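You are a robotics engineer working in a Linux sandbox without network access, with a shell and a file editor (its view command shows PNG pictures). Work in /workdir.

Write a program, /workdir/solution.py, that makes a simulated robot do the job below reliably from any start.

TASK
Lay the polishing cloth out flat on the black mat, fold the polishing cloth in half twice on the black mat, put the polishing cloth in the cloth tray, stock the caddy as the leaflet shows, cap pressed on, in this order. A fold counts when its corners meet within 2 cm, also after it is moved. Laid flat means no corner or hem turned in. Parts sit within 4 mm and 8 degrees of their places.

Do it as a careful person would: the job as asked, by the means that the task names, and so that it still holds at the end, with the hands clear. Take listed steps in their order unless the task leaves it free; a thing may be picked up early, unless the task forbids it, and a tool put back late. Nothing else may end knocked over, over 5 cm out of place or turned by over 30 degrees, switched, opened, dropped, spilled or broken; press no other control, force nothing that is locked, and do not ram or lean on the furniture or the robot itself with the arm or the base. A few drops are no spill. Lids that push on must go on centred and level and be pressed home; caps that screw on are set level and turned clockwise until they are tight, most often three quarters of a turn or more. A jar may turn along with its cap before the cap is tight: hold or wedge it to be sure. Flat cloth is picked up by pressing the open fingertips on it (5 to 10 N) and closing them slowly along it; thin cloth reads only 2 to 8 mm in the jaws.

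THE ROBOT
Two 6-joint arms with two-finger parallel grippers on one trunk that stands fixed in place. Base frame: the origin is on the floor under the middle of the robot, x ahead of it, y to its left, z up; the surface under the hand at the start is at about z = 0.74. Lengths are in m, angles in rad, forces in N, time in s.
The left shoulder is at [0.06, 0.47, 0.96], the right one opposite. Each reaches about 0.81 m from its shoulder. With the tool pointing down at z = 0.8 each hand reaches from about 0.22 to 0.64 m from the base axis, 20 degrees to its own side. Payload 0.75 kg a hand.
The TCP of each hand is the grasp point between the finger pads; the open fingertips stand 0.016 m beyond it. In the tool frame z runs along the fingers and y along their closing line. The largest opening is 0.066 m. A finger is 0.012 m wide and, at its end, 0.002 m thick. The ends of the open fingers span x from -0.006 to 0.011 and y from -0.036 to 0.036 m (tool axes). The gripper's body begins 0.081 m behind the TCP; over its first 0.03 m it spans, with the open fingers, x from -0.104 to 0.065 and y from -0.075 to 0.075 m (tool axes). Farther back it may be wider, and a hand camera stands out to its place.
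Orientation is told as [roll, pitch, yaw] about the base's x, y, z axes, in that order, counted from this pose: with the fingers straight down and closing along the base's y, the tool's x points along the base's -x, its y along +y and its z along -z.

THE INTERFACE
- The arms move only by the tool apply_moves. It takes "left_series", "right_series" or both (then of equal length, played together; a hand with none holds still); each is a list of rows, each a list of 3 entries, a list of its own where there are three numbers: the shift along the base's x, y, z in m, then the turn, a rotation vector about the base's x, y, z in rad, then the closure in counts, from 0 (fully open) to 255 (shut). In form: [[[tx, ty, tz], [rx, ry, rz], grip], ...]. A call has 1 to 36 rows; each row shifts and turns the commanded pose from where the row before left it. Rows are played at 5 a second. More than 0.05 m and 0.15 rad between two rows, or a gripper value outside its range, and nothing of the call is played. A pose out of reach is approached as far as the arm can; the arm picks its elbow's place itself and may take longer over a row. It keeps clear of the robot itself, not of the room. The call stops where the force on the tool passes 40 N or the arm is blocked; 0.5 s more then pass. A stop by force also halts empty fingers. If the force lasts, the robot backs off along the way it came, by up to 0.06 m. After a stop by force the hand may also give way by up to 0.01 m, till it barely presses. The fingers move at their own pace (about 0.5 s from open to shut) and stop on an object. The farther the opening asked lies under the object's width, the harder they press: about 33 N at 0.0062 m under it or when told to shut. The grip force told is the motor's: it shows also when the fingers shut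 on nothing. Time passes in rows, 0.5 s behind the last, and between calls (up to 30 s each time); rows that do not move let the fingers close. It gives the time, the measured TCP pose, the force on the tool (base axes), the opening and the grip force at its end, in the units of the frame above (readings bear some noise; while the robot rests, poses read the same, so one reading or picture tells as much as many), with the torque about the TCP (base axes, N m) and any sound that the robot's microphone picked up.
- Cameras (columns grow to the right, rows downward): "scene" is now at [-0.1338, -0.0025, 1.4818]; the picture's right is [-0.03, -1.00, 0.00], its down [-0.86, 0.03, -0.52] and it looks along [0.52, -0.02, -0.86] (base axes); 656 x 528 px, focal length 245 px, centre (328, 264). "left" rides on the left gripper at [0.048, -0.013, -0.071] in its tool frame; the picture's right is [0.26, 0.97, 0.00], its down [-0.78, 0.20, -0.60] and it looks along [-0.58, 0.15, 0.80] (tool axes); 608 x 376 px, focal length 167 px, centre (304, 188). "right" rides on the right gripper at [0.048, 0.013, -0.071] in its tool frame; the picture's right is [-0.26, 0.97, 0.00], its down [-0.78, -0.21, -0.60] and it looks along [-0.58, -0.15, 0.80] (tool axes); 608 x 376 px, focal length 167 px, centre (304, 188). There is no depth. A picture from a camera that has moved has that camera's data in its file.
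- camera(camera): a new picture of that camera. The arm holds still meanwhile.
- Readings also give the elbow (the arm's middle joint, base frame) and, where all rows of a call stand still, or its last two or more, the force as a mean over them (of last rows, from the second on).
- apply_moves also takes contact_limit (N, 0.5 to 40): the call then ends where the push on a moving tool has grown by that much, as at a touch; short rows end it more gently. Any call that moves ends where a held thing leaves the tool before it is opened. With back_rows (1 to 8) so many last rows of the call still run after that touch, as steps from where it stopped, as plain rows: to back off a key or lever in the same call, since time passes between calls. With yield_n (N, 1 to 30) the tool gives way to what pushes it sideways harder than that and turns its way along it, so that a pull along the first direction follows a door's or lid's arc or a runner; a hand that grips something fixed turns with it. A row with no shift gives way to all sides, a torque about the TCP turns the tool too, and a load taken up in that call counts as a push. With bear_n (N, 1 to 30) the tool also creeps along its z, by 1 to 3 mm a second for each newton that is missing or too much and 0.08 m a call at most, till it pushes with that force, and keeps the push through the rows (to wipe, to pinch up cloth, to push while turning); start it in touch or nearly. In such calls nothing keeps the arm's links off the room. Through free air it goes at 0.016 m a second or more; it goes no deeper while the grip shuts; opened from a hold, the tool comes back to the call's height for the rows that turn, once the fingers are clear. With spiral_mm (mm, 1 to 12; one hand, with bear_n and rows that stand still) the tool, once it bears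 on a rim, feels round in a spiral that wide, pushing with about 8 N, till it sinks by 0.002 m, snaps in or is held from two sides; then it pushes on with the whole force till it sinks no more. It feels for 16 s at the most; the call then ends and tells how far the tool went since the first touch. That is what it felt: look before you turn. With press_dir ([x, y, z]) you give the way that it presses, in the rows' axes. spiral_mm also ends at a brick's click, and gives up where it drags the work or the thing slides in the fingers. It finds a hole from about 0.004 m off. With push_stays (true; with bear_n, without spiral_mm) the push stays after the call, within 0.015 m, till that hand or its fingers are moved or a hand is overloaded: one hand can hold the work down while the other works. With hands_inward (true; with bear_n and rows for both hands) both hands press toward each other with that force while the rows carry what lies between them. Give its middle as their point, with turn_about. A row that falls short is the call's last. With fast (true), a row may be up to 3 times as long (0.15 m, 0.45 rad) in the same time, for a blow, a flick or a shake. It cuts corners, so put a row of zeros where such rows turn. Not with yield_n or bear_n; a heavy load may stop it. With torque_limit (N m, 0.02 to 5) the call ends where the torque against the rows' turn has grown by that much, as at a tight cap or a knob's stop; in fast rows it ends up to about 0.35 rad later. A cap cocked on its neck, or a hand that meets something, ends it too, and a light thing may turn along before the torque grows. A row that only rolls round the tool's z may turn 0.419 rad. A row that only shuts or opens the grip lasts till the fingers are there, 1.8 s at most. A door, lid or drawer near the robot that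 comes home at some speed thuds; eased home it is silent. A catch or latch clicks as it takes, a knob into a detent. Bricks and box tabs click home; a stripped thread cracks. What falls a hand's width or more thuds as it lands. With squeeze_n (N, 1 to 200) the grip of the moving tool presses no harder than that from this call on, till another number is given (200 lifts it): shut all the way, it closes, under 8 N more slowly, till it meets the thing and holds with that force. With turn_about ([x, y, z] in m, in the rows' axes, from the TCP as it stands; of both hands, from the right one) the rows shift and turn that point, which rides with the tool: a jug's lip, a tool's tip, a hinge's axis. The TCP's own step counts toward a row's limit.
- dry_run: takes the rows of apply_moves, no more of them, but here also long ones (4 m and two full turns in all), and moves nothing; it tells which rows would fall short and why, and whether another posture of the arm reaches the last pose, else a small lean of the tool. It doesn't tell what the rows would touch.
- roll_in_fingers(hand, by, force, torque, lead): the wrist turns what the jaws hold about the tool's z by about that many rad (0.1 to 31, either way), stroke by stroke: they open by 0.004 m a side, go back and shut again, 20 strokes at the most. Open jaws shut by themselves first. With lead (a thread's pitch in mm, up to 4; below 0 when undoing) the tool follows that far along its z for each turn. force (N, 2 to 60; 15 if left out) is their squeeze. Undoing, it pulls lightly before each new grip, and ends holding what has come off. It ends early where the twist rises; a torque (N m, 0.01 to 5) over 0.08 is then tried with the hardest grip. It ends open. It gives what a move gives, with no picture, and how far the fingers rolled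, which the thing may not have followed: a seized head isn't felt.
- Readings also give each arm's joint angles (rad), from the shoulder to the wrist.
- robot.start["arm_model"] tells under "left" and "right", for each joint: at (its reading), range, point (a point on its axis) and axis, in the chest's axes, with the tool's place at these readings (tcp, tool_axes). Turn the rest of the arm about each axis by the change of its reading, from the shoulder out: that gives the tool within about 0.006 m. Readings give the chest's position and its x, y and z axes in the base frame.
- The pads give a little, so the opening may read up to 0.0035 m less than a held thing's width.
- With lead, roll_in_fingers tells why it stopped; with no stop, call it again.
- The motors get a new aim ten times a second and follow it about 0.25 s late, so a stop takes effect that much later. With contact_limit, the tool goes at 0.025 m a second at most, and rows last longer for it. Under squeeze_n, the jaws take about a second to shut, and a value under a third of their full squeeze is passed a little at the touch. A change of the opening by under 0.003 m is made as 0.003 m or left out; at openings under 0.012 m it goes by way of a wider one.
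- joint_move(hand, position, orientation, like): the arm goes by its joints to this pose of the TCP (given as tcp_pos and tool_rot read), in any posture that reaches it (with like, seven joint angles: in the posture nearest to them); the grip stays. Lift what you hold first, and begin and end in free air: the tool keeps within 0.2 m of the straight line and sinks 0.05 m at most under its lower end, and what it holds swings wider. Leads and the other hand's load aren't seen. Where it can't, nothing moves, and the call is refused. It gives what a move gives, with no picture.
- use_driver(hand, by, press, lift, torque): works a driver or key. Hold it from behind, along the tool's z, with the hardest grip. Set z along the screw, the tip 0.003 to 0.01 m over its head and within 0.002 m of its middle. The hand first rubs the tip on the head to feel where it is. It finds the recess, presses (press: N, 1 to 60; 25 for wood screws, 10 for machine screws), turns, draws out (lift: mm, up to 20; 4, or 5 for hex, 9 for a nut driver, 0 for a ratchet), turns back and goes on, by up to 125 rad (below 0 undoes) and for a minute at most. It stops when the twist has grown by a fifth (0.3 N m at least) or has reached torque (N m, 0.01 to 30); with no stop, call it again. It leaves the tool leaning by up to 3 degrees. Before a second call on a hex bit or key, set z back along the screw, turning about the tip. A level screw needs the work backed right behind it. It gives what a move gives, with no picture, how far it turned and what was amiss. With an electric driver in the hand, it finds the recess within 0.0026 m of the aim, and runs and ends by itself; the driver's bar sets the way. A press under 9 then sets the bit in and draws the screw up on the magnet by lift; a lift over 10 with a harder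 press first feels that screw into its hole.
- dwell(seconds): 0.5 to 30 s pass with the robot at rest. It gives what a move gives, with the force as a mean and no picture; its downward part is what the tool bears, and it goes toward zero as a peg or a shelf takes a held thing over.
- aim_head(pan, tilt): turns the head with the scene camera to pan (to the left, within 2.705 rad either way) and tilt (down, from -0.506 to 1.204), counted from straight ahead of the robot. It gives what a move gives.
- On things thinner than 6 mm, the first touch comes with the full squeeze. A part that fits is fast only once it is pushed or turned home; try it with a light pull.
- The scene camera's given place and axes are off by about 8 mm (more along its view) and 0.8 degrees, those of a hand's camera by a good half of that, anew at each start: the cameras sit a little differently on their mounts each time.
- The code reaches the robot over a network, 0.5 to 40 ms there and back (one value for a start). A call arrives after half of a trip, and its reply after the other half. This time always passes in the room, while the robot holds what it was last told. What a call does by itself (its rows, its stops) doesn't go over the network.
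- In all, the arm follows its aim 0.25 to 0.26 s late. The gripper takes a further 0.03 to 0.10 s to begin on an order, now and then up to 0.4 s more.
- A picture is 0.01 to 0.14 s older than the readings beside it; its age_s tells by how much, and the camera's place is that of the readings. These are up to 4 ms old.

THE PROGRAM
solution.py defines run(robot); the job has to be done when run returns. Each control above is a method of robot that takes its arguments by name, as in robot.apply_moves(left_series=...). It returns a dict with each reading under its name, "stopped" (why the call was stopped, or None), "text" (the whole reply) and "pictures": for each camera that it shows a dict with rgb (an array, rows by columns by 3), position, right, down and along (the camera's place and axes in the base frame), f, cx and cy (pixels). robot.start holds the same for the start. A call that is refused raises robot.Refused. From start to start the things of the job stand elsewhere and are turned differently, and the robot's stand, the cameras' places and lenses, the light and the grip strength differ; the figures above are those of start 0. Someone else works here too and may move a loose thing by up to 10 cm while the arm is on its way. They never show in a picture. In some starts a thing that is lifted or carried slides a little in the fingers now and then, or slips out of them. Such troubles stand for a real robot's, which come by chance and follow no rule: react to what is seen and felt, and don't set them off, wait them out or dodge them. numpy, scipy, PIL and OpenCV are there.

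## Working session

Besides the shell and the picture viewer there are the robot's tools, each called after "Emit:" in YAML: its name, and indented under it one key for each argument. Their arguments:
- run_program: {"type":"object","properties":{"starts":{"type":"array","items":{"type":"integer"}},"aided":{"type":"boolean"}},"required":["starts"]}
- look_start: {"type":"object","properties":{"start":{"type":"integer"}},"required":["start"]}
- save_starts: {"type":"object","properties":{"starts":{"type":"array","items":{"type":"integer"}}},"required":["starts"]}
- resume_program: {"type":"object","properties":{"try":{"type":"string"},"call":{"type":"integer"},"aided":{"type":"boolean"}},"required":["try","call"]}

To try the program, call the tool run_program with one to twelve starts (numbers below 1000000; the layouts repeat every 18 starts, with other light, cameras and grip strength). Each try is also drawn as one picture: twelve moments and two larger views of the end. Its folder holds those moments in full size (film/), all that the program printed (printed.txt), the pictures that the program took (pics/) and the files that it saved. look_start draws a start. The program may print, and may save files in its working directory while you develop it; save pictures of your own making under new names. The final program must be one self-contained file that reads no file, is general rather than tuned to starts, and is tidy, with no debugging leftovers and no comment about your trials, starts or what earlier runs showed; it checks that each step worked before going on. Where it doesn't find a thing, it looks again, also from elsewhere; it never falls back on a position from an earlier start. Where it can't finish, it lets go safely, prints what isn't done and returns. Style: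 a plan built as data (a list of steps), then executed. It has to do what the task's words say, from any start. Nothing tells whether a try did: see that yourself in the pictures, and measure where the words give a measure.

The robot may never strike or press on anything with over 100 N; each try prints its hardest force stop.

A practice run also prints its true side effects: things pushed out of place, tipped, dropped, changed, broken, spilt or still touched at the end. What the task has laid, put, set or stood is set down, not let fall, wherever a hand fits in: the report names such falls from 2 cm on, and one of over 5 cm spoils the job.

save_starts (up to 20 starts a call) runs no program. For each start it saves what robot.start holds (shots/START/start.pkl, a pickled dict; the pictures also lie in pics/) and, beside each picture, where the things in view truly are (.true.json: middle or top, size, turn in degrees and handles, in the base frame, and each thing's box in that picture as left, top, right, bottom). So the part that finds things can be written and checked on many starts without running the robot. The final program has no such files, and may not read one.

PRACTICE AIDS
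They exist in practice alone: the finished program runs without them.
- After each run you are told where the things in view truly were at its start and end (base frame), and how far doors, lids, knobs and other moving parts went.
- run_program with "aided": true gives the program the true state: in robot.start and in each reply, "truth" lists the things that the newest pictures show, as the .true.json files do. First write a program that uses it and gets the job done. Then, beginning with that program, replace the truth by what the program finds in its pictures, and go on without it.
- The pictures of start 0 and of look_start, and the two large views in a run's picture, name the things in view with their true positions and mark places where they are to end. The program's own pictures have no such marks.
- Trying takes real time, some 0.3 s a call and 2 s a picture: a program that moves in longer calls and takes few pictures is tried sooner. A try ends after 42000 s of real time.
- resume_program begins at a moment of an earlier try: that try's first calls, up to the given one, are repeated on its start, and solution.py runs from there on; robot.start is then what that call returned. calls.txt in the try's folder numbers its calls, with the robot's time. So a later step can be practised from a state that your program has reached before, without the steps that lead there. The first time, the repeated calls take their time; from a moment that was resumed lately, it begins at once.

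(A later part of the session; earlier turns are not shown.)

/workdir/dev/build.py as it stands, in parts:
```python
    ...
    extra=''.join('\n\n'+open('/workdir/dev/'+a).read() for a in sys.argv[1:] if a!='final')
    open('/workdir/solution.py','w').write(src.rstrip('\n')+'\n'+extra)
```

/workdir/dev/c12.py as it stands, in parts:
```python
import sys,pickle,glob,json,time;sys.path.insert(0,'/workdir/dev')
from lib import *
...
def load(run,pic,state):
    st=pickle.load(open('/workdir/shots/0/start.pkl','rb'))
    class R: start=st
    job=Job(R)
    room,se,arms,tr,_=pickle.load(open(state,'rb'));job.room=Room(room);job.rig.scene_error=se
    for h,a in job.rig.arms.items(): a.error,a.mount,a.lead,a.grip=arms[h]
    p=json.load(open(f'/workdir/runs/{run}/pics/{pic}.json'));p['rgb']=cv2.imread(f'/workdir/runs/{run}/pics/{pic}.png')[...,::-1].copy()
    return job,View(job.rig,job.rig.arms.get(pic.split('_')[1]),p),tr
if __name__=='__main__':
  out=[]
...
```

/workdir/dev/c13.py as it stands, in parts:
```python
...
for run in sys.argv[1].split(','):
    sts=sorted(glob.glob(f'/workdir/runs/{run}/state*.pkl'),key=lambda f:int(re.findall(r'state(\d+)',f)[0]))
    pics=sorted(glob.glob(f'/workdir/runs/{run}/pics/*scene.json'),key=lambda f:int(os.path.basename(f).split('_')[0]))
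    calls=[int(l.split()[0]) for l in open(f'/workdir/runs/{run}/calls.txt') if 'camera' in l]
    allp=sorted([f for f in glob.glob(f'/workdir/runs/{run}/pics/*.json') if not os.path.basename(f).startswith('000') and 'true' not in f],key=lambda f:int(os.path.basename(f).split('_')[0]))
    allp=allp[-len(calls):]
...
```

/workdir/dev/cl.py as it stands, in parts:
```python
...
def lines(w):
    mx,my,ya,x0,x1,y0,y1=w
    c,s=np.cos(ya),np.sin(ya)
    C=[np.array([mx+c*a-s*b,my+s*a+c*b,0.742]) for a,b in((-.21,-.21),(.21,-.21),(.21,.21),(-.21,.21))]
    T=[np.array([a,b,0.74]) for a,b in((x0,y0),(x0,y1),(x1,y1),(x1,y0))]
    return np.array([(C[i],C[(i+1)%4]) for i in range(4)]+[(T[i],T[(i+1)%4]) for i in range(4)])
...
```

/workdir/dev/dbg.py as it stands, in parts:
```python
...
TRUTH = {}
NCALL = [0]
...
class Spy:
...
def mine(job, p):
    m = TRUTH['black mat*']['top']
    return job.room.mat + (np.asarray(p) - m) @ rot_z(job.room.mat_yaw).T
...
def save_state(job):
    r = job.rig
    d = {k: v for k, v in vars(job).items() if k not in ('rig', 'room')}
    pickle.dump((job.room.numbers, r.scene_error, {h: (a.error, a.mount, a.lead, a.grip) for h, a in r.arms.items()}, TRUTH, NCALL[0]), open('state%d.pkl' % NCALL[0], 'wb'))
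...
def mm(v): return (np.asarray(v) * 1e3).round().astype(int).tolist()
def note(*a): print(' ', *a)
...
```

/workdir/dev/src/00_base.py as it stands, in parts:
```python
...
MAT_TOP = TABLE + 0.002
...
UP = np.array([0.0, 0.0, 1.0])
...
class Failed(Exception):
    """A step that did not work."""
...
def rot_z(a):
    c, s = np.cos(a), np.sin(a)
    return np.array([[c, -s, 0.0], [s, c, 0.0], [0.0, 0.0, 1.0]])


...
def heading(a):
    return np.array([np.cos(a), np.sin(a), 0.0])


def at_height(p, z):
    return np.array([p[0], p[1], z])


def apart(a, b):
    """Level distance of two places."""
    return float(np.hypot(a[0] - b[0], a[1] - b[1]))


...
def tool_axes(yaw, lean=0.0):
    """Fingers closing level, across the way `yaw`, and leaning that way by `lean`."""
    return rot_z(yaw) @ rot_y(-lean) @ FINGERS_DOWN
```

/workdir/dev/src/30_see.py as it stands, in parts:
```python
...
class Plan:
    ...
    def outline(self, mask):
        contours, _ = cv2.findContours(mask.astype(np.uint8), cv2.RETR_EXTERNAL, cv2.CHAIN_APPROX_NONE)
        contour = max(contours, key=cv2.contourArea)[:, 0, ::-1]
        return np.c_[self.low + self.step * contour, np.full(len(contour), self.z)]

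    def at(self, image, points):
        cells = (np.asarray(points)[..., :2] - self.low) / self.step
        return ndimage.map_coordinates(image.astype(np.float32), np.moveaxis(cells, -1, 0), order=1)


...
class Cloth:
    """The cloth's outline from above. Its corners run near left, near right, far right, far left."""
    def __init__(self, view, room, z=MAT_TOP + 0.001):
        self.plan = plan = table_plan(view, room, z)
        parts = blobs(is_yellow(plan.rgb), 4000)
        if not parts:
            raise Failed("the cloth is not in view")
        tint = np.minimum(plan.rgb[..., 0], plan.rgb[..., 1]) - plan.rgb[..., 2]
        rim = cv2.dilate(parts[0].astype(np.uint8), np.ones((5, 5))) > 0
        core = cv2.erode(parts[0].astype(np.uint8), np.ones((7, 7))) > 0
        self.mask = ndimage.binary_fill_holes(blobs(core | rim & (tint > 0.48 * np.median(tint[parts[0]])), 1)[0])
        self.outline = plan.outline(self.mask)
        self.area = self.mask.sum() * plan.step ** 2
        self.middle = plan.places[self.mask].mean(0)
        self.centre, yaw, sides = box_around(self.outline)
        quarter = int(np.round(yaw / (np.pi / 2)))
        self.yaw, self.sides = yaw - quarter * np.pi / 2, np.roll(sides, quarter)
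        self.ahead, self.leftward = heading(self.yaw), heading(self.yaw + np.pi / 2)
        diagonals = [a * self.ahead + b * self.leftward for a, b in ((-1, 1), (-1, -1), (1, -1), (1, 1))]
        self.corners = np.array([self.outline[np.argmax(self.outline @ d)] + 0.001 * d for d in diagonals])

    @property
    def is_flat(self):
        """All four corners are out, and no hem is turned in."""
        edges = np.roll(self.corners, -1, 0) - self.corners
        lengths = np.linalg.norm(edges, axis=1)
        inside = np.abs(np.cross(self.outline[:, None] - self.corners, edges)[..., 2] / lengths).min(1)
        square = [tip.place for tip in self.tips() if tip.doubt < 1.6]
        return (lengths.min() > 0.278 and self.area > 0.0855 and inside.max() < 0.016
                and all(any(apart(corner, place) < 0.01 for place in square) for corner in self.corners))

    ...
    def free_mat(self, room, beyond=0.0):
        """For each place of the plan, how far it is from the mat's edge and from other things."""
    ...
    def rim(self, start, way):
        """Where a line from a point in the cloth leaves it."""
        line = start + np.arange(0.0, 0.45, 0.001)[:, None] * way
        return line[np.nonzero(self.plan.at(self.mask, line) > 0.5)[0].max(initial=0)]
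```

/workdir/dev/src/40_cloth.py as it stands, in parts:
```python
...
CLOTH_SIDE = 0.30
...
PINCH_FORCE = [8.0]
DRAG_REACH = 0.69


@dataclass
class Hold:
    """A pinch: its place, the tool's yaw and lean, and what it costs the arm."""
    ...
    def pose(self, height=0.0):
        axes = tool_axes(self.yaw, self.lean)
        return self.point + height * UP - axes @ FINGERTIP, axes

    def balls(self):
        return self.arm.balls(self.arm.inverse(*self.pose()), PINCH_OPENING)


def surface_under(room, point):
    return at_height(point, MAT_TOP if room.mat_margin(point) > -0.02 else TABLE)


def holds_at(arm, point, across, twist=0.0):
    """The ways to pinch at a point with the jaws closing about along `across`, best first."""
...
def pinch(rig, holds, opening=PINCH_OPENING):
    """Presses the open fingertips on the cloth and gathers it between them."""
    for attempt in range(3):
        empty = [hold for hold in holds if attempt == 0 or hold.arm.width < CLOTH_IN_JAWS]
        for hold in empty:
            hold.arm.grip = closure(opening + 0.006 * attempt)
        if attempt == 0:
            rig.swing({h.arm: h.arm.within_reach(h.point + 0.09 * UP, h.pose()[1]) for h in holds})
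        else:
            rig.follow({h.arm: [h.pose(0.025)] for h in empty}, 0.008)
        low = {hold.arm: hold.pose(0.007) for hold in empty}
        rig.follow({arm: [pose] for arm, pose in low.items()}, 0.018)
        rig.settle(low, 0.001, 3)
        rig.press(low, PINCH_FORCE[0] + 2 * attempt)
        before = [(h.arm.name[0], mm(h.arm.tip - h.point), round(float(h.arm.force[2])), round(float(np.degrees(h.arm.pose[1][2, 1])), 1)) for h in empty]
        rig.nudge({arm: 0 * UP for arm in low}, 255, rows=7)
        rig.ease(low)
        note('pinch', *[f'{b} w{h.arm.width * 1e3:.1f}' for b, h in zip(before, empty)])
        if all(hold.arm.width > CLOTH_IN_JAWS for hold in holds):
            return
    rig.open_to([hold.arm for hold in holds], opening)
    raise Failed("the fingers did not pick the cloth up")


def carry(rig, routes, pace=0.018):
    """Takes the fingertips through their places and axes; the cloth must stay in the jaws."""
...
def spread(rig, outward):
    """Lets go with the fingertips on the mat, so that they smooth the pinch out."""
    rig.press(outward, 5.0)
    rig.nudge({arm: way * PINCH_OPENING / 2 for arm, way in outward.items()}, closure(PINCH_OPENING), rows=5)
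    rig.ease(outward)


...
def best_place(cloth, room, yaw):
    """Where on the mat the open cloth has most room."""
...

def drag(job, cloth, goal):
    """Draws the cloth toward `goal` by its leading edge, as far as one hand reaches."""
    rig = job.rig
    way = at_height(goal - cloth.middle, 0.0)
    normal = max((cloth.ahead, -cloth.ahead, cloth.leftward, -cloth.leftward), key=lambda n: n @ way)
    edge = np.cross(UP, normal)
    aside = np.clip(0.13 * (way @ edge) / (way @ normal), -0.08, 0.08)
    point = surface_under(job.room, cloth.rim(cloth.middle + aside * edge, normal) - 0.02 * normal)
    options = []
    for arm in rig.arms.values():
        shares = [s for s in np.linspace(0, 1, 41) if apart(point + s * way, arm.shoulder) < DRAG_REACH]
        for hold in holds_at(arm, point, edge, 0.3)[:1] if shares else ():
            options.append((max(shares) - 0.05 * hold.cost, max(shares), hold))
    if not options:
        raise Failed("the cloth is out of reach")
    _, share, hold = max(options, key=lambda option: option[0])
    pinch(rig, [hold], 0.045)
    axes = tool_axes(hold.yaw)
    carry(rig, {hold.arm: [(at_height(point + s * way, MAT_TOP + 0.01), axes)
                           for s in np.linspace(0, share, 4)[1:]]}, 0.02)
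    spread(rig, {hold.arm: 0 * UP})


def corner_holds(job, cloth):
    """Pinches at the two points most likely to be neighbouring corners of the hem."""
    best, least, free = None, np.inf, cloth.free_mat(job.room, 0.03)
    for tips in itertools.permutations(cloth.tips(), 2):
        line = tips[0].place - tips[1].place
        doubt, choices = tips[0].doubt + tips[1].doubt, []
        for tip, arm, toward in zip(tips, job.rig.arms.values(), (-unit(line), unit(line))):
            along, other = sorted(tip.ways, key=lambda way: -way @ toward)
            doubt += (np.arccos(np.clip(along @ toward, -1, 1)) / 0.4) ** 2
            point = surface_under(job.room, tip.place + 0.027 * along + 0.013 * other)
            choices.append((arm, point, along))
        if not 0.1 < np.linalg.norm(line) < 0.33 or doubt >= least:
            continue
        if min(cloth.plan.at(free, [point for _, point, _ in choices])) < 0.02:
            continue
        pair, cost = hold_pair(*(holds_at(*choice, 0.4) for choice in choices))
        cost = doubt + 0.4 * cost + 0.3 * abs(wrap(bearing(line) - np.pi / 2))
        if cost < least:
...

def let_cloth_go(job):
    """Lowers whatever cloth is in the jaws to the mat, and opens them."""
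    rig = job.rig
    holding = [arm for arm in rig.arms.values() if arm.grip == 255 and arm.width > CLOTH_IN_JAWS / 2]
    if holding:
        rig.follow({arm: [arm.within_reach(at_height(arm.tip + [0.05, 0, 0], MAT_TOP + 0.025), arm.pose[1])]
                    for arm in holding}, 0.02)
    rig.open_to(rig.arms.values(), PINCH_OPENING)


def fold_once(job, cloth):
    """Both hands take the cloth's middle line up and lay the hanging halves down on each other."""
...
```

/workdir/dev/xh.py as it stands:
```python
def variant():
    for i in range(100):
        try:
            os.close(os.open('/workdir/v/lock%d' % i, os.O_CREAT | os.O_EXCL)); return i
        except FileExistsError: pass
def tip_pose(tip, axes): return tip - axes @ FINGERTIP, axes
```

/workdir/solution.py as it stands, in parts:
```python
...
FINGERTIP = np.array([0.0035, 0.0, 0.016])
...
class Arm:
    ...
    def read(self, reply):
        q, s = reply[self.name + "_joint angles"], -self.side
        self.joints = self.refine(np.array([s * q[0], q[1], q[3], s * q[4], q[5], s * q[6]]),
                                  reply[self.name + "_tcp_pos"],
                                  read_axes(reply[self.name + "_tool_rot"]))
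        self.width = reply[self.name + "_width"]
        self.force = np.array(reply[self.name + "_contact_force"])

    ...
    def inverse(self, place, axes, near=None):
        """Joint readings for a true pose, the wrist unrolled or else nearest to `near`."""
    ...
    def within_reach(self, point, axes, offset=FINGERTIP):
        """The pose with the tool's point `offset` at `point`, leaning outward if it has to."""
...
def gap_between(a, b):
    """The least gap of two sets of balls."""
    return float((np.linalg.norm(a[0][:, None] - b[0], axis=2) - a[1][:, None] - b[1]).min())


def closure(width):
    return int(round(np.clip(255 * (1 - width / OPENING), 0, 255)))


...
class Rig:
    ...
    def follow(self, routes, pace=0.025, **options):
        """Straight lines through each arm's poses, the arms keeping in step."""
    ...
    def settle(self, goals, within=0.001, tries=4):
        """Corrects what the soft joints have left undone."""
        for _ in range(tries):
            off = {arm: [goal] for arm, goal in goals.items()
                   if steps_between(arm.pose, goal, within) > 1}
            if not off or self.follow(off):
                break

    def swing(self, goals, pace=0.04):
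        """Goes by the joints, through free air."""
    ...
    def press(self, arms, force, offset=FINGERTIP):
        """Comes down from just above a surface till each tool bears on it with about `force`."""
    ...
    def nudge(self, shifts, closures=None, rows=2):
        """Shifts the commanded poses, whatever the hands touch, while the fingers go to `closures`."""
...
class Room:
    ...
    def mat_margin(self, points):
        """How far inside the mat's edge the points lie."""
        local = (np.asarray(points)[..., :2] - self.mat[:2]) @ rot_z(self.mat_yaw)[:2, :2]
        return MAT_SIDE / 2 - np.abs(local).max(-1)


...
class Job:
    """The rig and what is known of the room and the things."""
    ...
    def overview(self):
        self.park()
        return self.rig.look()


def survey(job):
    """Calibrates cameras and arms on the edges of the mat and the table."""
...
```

View /workdir/v/a.png

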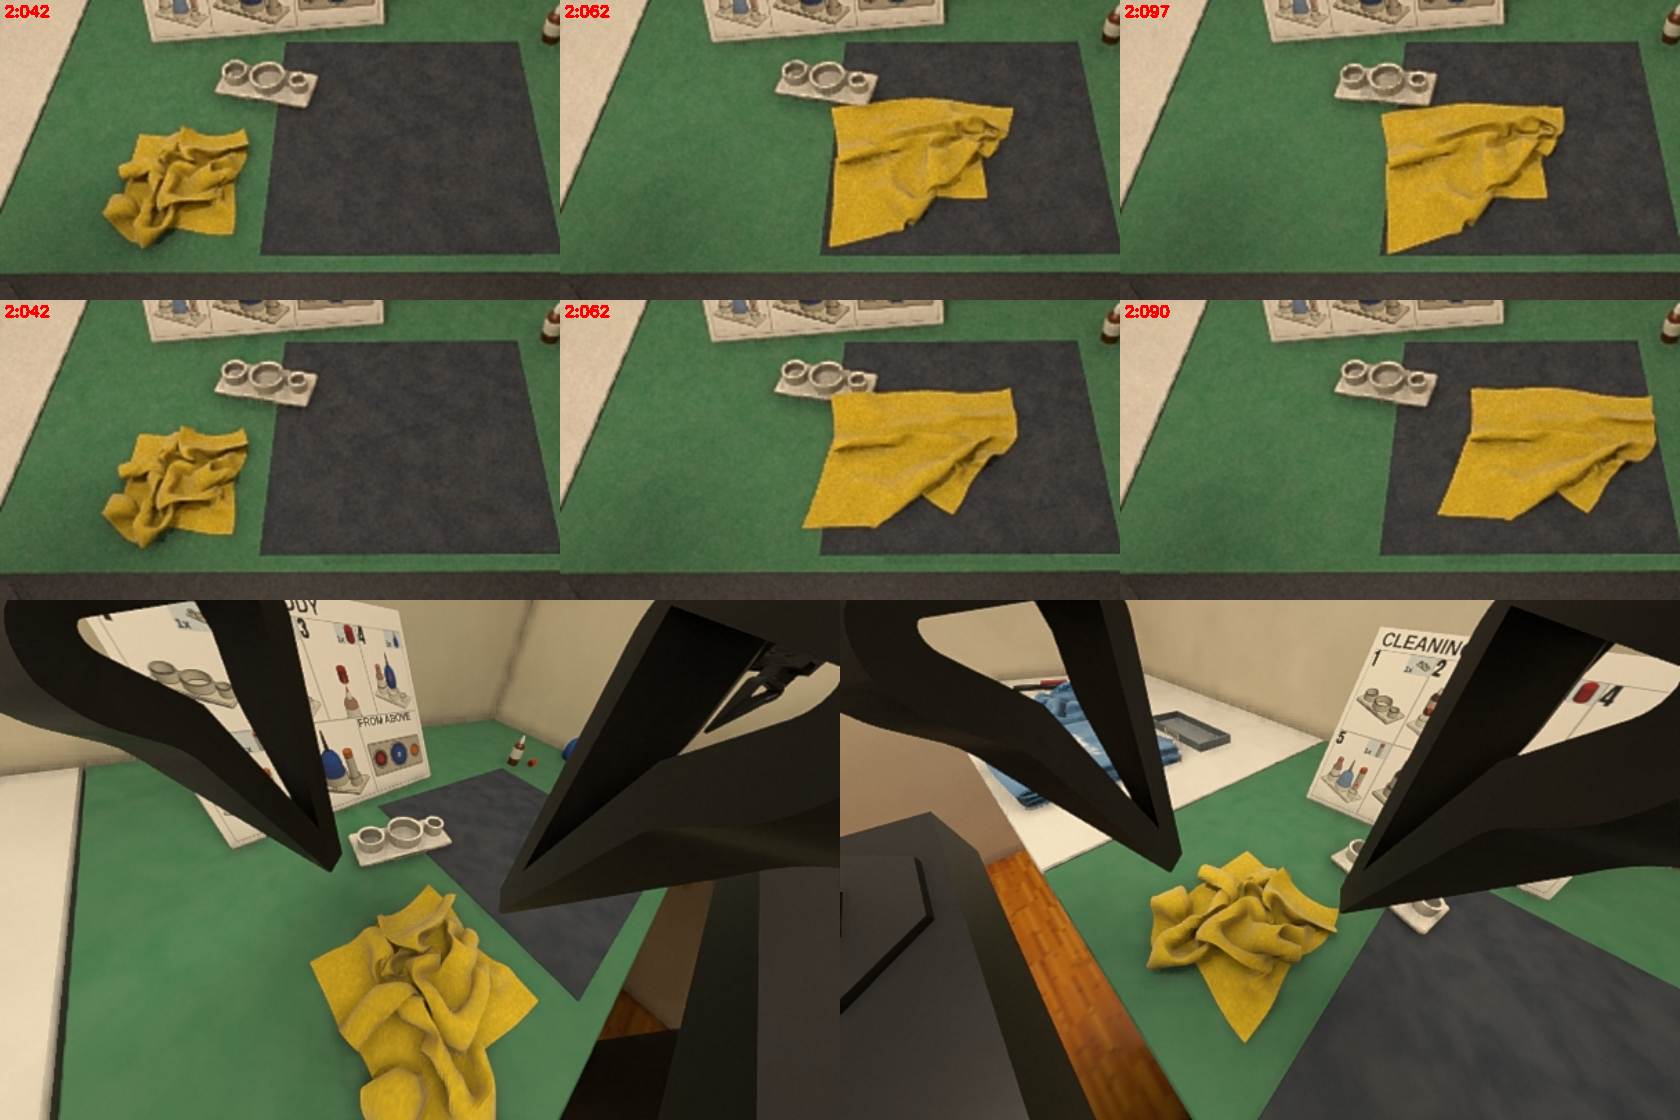

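```bash
cd /workdir; mkdir -p dev/old; cp dev/src/40_cloth.py dev/old/40_cloth_shake.py; python3 - <<'E'
import re
s=open('dev/src/40_cloth.py').read()
a=s.index('def drag(job, cloth, goal):'); b=s.index('def let_cloth_go(job):')
new='''def drag(job, cloth, goal):
    """Draws the cloth by its leading hem, raised so that it clears the mat's edge."""
    rig, room = job.rig, job.room
    way = max(quarters(room.mat_yaw), key=lambda n: n @ (goal - cloth.middle))
    normal = max(quarters(cloth.yaw), key=lambda n: n @ way)
    point = surface_under(room, cloth.rim(cloth.middle, way) - 0.02 * normal)
    length = (goal - point) @ way + (0.0 if cloth.area > OPEN_AREA else CLOTH_SIDE / 2)
    options = []
    for arm in rig.arms.values():
        steps = [s for s in np.linspace(0, max(length, 0.05), 41) if apart(point + s * way, arm.shoulder) < DRAG_REACH]
        for hold in holds_at(arm, point, np.cross(UP, normal), 0.3)[:1] if steps else ():
            options.append((max(steps) - 0.02 * hold.cost, max(steps), hold))
    if not options:
        raise Failed("the cloth is out of reach")
    _, length, hold = max(options, key=lambda option: option[0])
    pinch(rig, [hold], 0.045)
    axes = tool_axes(hold.yaw)
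    carry(rig, {hold.arm: [(at_height(point + share * length * way, MAT_TOP + height), axes)
                           for share, height in ((0.15, RAISE[0]), (0.7, RAISE[0]), (1.0, 0.01))]}, 0.02)
    spread(rig, {hold.arm: 0 * UP})
RAISE = [0.03]


def stroke_routes(lines):
    """Each hand's poses along its line, or None where they are out of reach or the hands would meet."""
    if any(apart(point, arm.shoulder) > STROKE_REACH for arm, line in lines.items() for point in line):
        return None
    for yaws in itertools.product((0.0, 1.3, -1.3), repeat=2):
        if any(yaw and min(point[0] for point in line) < FRONT for yaw, line in zip(yaws, lines.values())):
            continue
        try:
            routes = {arm: [arm.within_reach(point, tool_axes(yaw)) for point in line]
                      for yaw, (arm, line) in zip(yaws, lines.items())}
        except Failed:
            continue
        shapes = [[arm.balls(arm.inverse(*pose), 0.0) for pose in route] for arm, route in routes.items()]
        if min(gap_between(a, b) for a, b in zip(*shapes)) > 0.02:
            return routes
    return None


def corner_strokes(job, cloth, goal):
    """Strokes that take the two corners that lag most toward their places round `goal`."""
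    rig, room = job.rig, job.room
    normals = quarters(room.mat_yaw)
    wanted = goal + (normals + np.roll(normals, 1, 0)) * CLOTH_SIDE / 2
    lags = [(wanted - cloth.corners)[[k, (k + 1) % 4]].mean(0) @ normals[k] for k in range(4)]
    partly_off = room.mat_margin(cloth.corners[[0, 3]]).min() < -0.02 and lags[1] > 0.03
    usable = cloth.plan.places[(cloth.depth > 0.011) & (cloth.free_mat(room, 0.02) > 0.028)]
    for k in [1] if partly_off else np.argsort(lags)[::-1][:2]:
        ends = [k, (k + 1) % 4]
        if not len(usable):
            break
        starts = np.array([at_height(usable[np.linalg.norm(usable - c, axis=1).argmin()], MAT_TOP)
                           for c in cloth.corners[ends]])
        offsets = (starts - at_height_all(cloth.corners[ends], MAT_TOP))
        if np.linalg.norm(offsets, axis=1).max() > 0.08:
            continue
        goals = wanted[ends] + offsets @ rot_z(room.mat_yaw - cloth.yaw).T
        if partly_off:
            goals += min(0.0, (starts[0] - goals[0]) @ normals[2]) * normals[2]
        for share, arms in itertools.product(np.arange(1.0, 0.19, -0.05), itertools.permutations(rig.arms.values())):
            routes = stroke_routes({arm: np.linspace(a, a + share * (b - a), 4) for arm, a, b in zip(arms, starts, goals)})
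            if routes:
                note('edge', k, mm(lags), 'share %.2f' % share, mm(np.linalg.norm(offsets, axis=1)))
                return routes
    return None
def at_height_all(p, z): return np.c_[p[:, :2], np.full(len(p), z)]


def stroke(rig, routes):
    """Presses the shut fingertips on the cloth and slides it with them."""
    for arm in routes:
        arm.grip = closure(0.004)
    rig.swing({arm: arm.within_reach(place + axes @ FINGERTIP + 0.08 * UP, axes)
               for arm, ((place, axes), *_) in routes.items()})
    low = {arm: (route[0][0] + 0.008 * UP, route[0][1]) for arm, route in routes.items()}
    rig.follow({arm: [pose] for arm, pose in low.items()}, 0.018)
    rig.settle(low, 0.0015, 2)
    rig.press(routes, 5.0)
    heights = {arm: (arm.place - route[0][0])[2] * UP for arm, route in routes.items()}
    stopped = rig.follow({arm: [(place + heights[arm], axes) for place, axes in route[1:]]
                          for arm, route in routes.items()}, 0.012, bear_n=3, press_dir=[0, 0, -1])
    note('stroke', mm([d[2] for d in heights.values()]), [(a.name[0], mm(a.place - r[-1][0])) for a, r in routes.items()])
    for arm in routes:
        arm.push = np.zeros(6)
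    rig.nudge(dict.fromkeys(routes, 0.025 * UP))
    if stopped:
        raise Failed("a hand struck something")


def lay_flat(job):
    for attempt in range(MAXTRY[0]):
        cloth = Cloth(job.overview(), job.room)
        goal = best_place(cloth, job.room, job.room.mat_yaw)
        on_mat = cloth.plan.at(cloth.free_mat(job.room), cloth.outline).min() > 0.006
        report(job, cloth, on_mat)
        if cloth.is_flat and on_mat and apart(cloth.centre, goal) < 0.02:
            return cloth
        try:
            if routes := corner_strokes(job, cloth, goal):
                stroke(job.rig, routes)
            else:
                drag(job, cloth, goal)
        except Failed as trouble:
            print("Laying the cloth out again:", trouble)
            let_cloth_go(job)
    raise Failed("the cloth does not lie flat")
MAXTRY = [8]


'''
s=s[:a]+new+s[b:]
s=s.replace("DRAG_REACH = 0.69\n","DRAG_REACH = 0.69\nSTROKE_REACH = 0.71\nFRONT = 0.29\nOPEN_AREA = 0.07\n")
s=s.replace("""        before = [(h.arm.name[0], mm(h.arm.tip - h.point), round(float(h.arm.force[2])), round(float(np.degrees(h.arm.pose[1][2, 1])), 1)) for h in empty]\n""","")
s=s.replace("""note('pinch', *[f'{b} w{h.arm.width * 1e3:.1f}' for b, h in zip(before, empty)])""","""note('pinch', *[f'{h.arm.name[0]} w{h.arm.width * 1e3:.1f}' for h in empty])""")
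open('dev/src/40_cloth.py','w').write(s)
s=open('dev/src/00_base.py').read()
s=s.replace('''def at_height(p, z):''','''def quarters(yaw):
    """The four ways of a square turned by `yaw`: back, right, ahead, left."""
    return np.array([heading(yaw + k * np.pi / 2) for k in (2, 3, 0, 1)])


def at_height(p, z):''')
open('dev/src/00_base.py','w').write(s)
s=open('dev/src/30_see.py').read()
s=s.replace('''        diagonals = [a * self.ahead + b * self.leftward for a, b in ((-1, 1), (-1, -1), (1, -1), (1, 1))]
        self.corners = np.array([self.outline[np.argmax(self.outline @ d)] + 0.001 * d for d in diagonals])
''','''        self.depth = ndimage.distance_transform_edt(self.mask) * plan.step
        if self.area < OPEN_AREA:
            self.yaw = room.mat_yaw
        diagonals = quarters(self.yaw) + np.roll(quarters(self.yaw), 1, 0)
        self.corners = np.array([self.outline[np.argmax(self.outline @ d)] + 0.001 * d for d in diagonals])
''').replace("lengths.min() > 0.278 and self.area > 0.0855","lengths.min() > 0.289 and self.area > 0.0875")
open('dev/src/30_see.py','w').write(s)
E
cat > dev/x13.py <<'E'
def report(job, cl, on_mat):
    t = TRUTH['polishing cloth']; c = mine(job, t['own_corners'])
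    print('look', NCALL[0], 'F' if cl.is_flat else 'n', int(on_mat), t['lies_open'], t['top_z'], mm(np.linalg.norm(c - np.roll(c, 1, 0), axis=1)), '%.4f' % cl.area)
    save_state(job)
def gaps(job, tag, lim=0.1):
    t = TRUTH['polishing cloth']; c = mine(job, t['own_corners'])
    print(tag, NCALL[0], t['top_z'], [mm(c[i] - c[j]) for i in range(4) for j in range(i) if np.linalg.norm(c[i] - c[j]) < lim]); save_state(job)
def main(robot):
    job = Job(Spy(robot)); rig = job.rig
    survey(job)
    cl = lay_flat(job)
    fold_once(job, cl)
    cl = Cloth(job.overview(), job.room); gaps(job, 'fold1'); print('  ', mm(cl.sides))
E
python3 dev/build.py dbg.py xh.py x13.py; cat > dev/t2.py <<'E'
import sys;sys.path.insert(0,'/workdir/dev')
exec(open('/workdir/solution.py').read())
import c12,glob,json,re
def states(run):
    sts=sorted(glob.glob(f'/workdir/runs/{run}/state*.pkl'),key=lambda f:int(re.findall(r'state(\d+)',f)[0]))
    calls=[int(l.split()[0]) for l in open(f'/workdir/runs/{run}/calls.txt') if 'camera' in l]
    allp=sorted([f for f in glob.glob(f'/workdir/runs/{run}/pics/*.json') if not os.path.basename(f).startswith('000') and 'true' not in f],key=lambda f:int(os.path.basename(f).split('_')[0]))[-len(calls):]
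    for st in sts:
        n=int(re.findall(r'state(\d+)',st)[0])
        if n in calls: yield (n,)+c12.load(run,os.path.basename(allp[calls.index(n)])[:-5],st)
if __name__=='__main__':
  for run in sys.argv[1].split(','):
    for n,job,v,tr in list(states(run))[int(sys.argv[2]):int(sys.argv[3])]:
        cl=Cloth(v,job.room)
        t=time.time();R=corner_strokes(job,cl,best_place(cl,job.room,job.room.mat_yaw))
        print(run,n,round(time.time()-t,1),R and {a.name[0]:(mm(r[0][0][:2]),mm(r[-1][0][:2])) for a,r in R.items()})
E
cd dev; python3 t2.py 017_start1,017_start7,017_start9,017_start13,015_start2,017_start3 0 2
```

```text
  edge 1 [-56, 316, 67, -315] share 0.60 [36, 14]
017_start1 37 0.3 {'r': ([259, 131], [260, -61]), 'l': ([497, 112], [503, -64])}
  edge 1 [-9, 139, 25, -120] share 1.00 [36, 15]
017_start1 55 0.3 {'l': ([260, -12], [258, -182]), 'r': ([499, -103], [513, -194])}
017_start7 37 0.3 None
  edge 1 [21, 157, 4, -129] share 1.00 [21, 14]
017_start7 53 0.3 {'l': ([262, 30], [260, -176]), 'r': ([509, -90], [535, -187])}
017_start9 37 0.3 None
017_start9 50 0.3 None
017_start13 37 0.3 None
017_start13 51 0.3 None
015_start2 37 0.3 None
  edge 1 [17, 150, 38, -108] share 0.85 [14, 16]
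015_start2 52 0.3 {'l': ([322, -23], [295, -184]), 'r': ([536, -118], [565, -203])}
  edge 1 [-34, 332, 27, -322] share 0.65 [16, 55]
017_start3 37 0.3 {'r': ([272, 118], [273, -81]), 'l': ([516, 152], [505, -68])}
  edge 1 [-29, 151, 21, -152] share 1.00 [15, 15]
017_start3 50 0.3 {'l': ([275, -49], [273, -181]), 'r': ([551, -30], [557, -188])}
```

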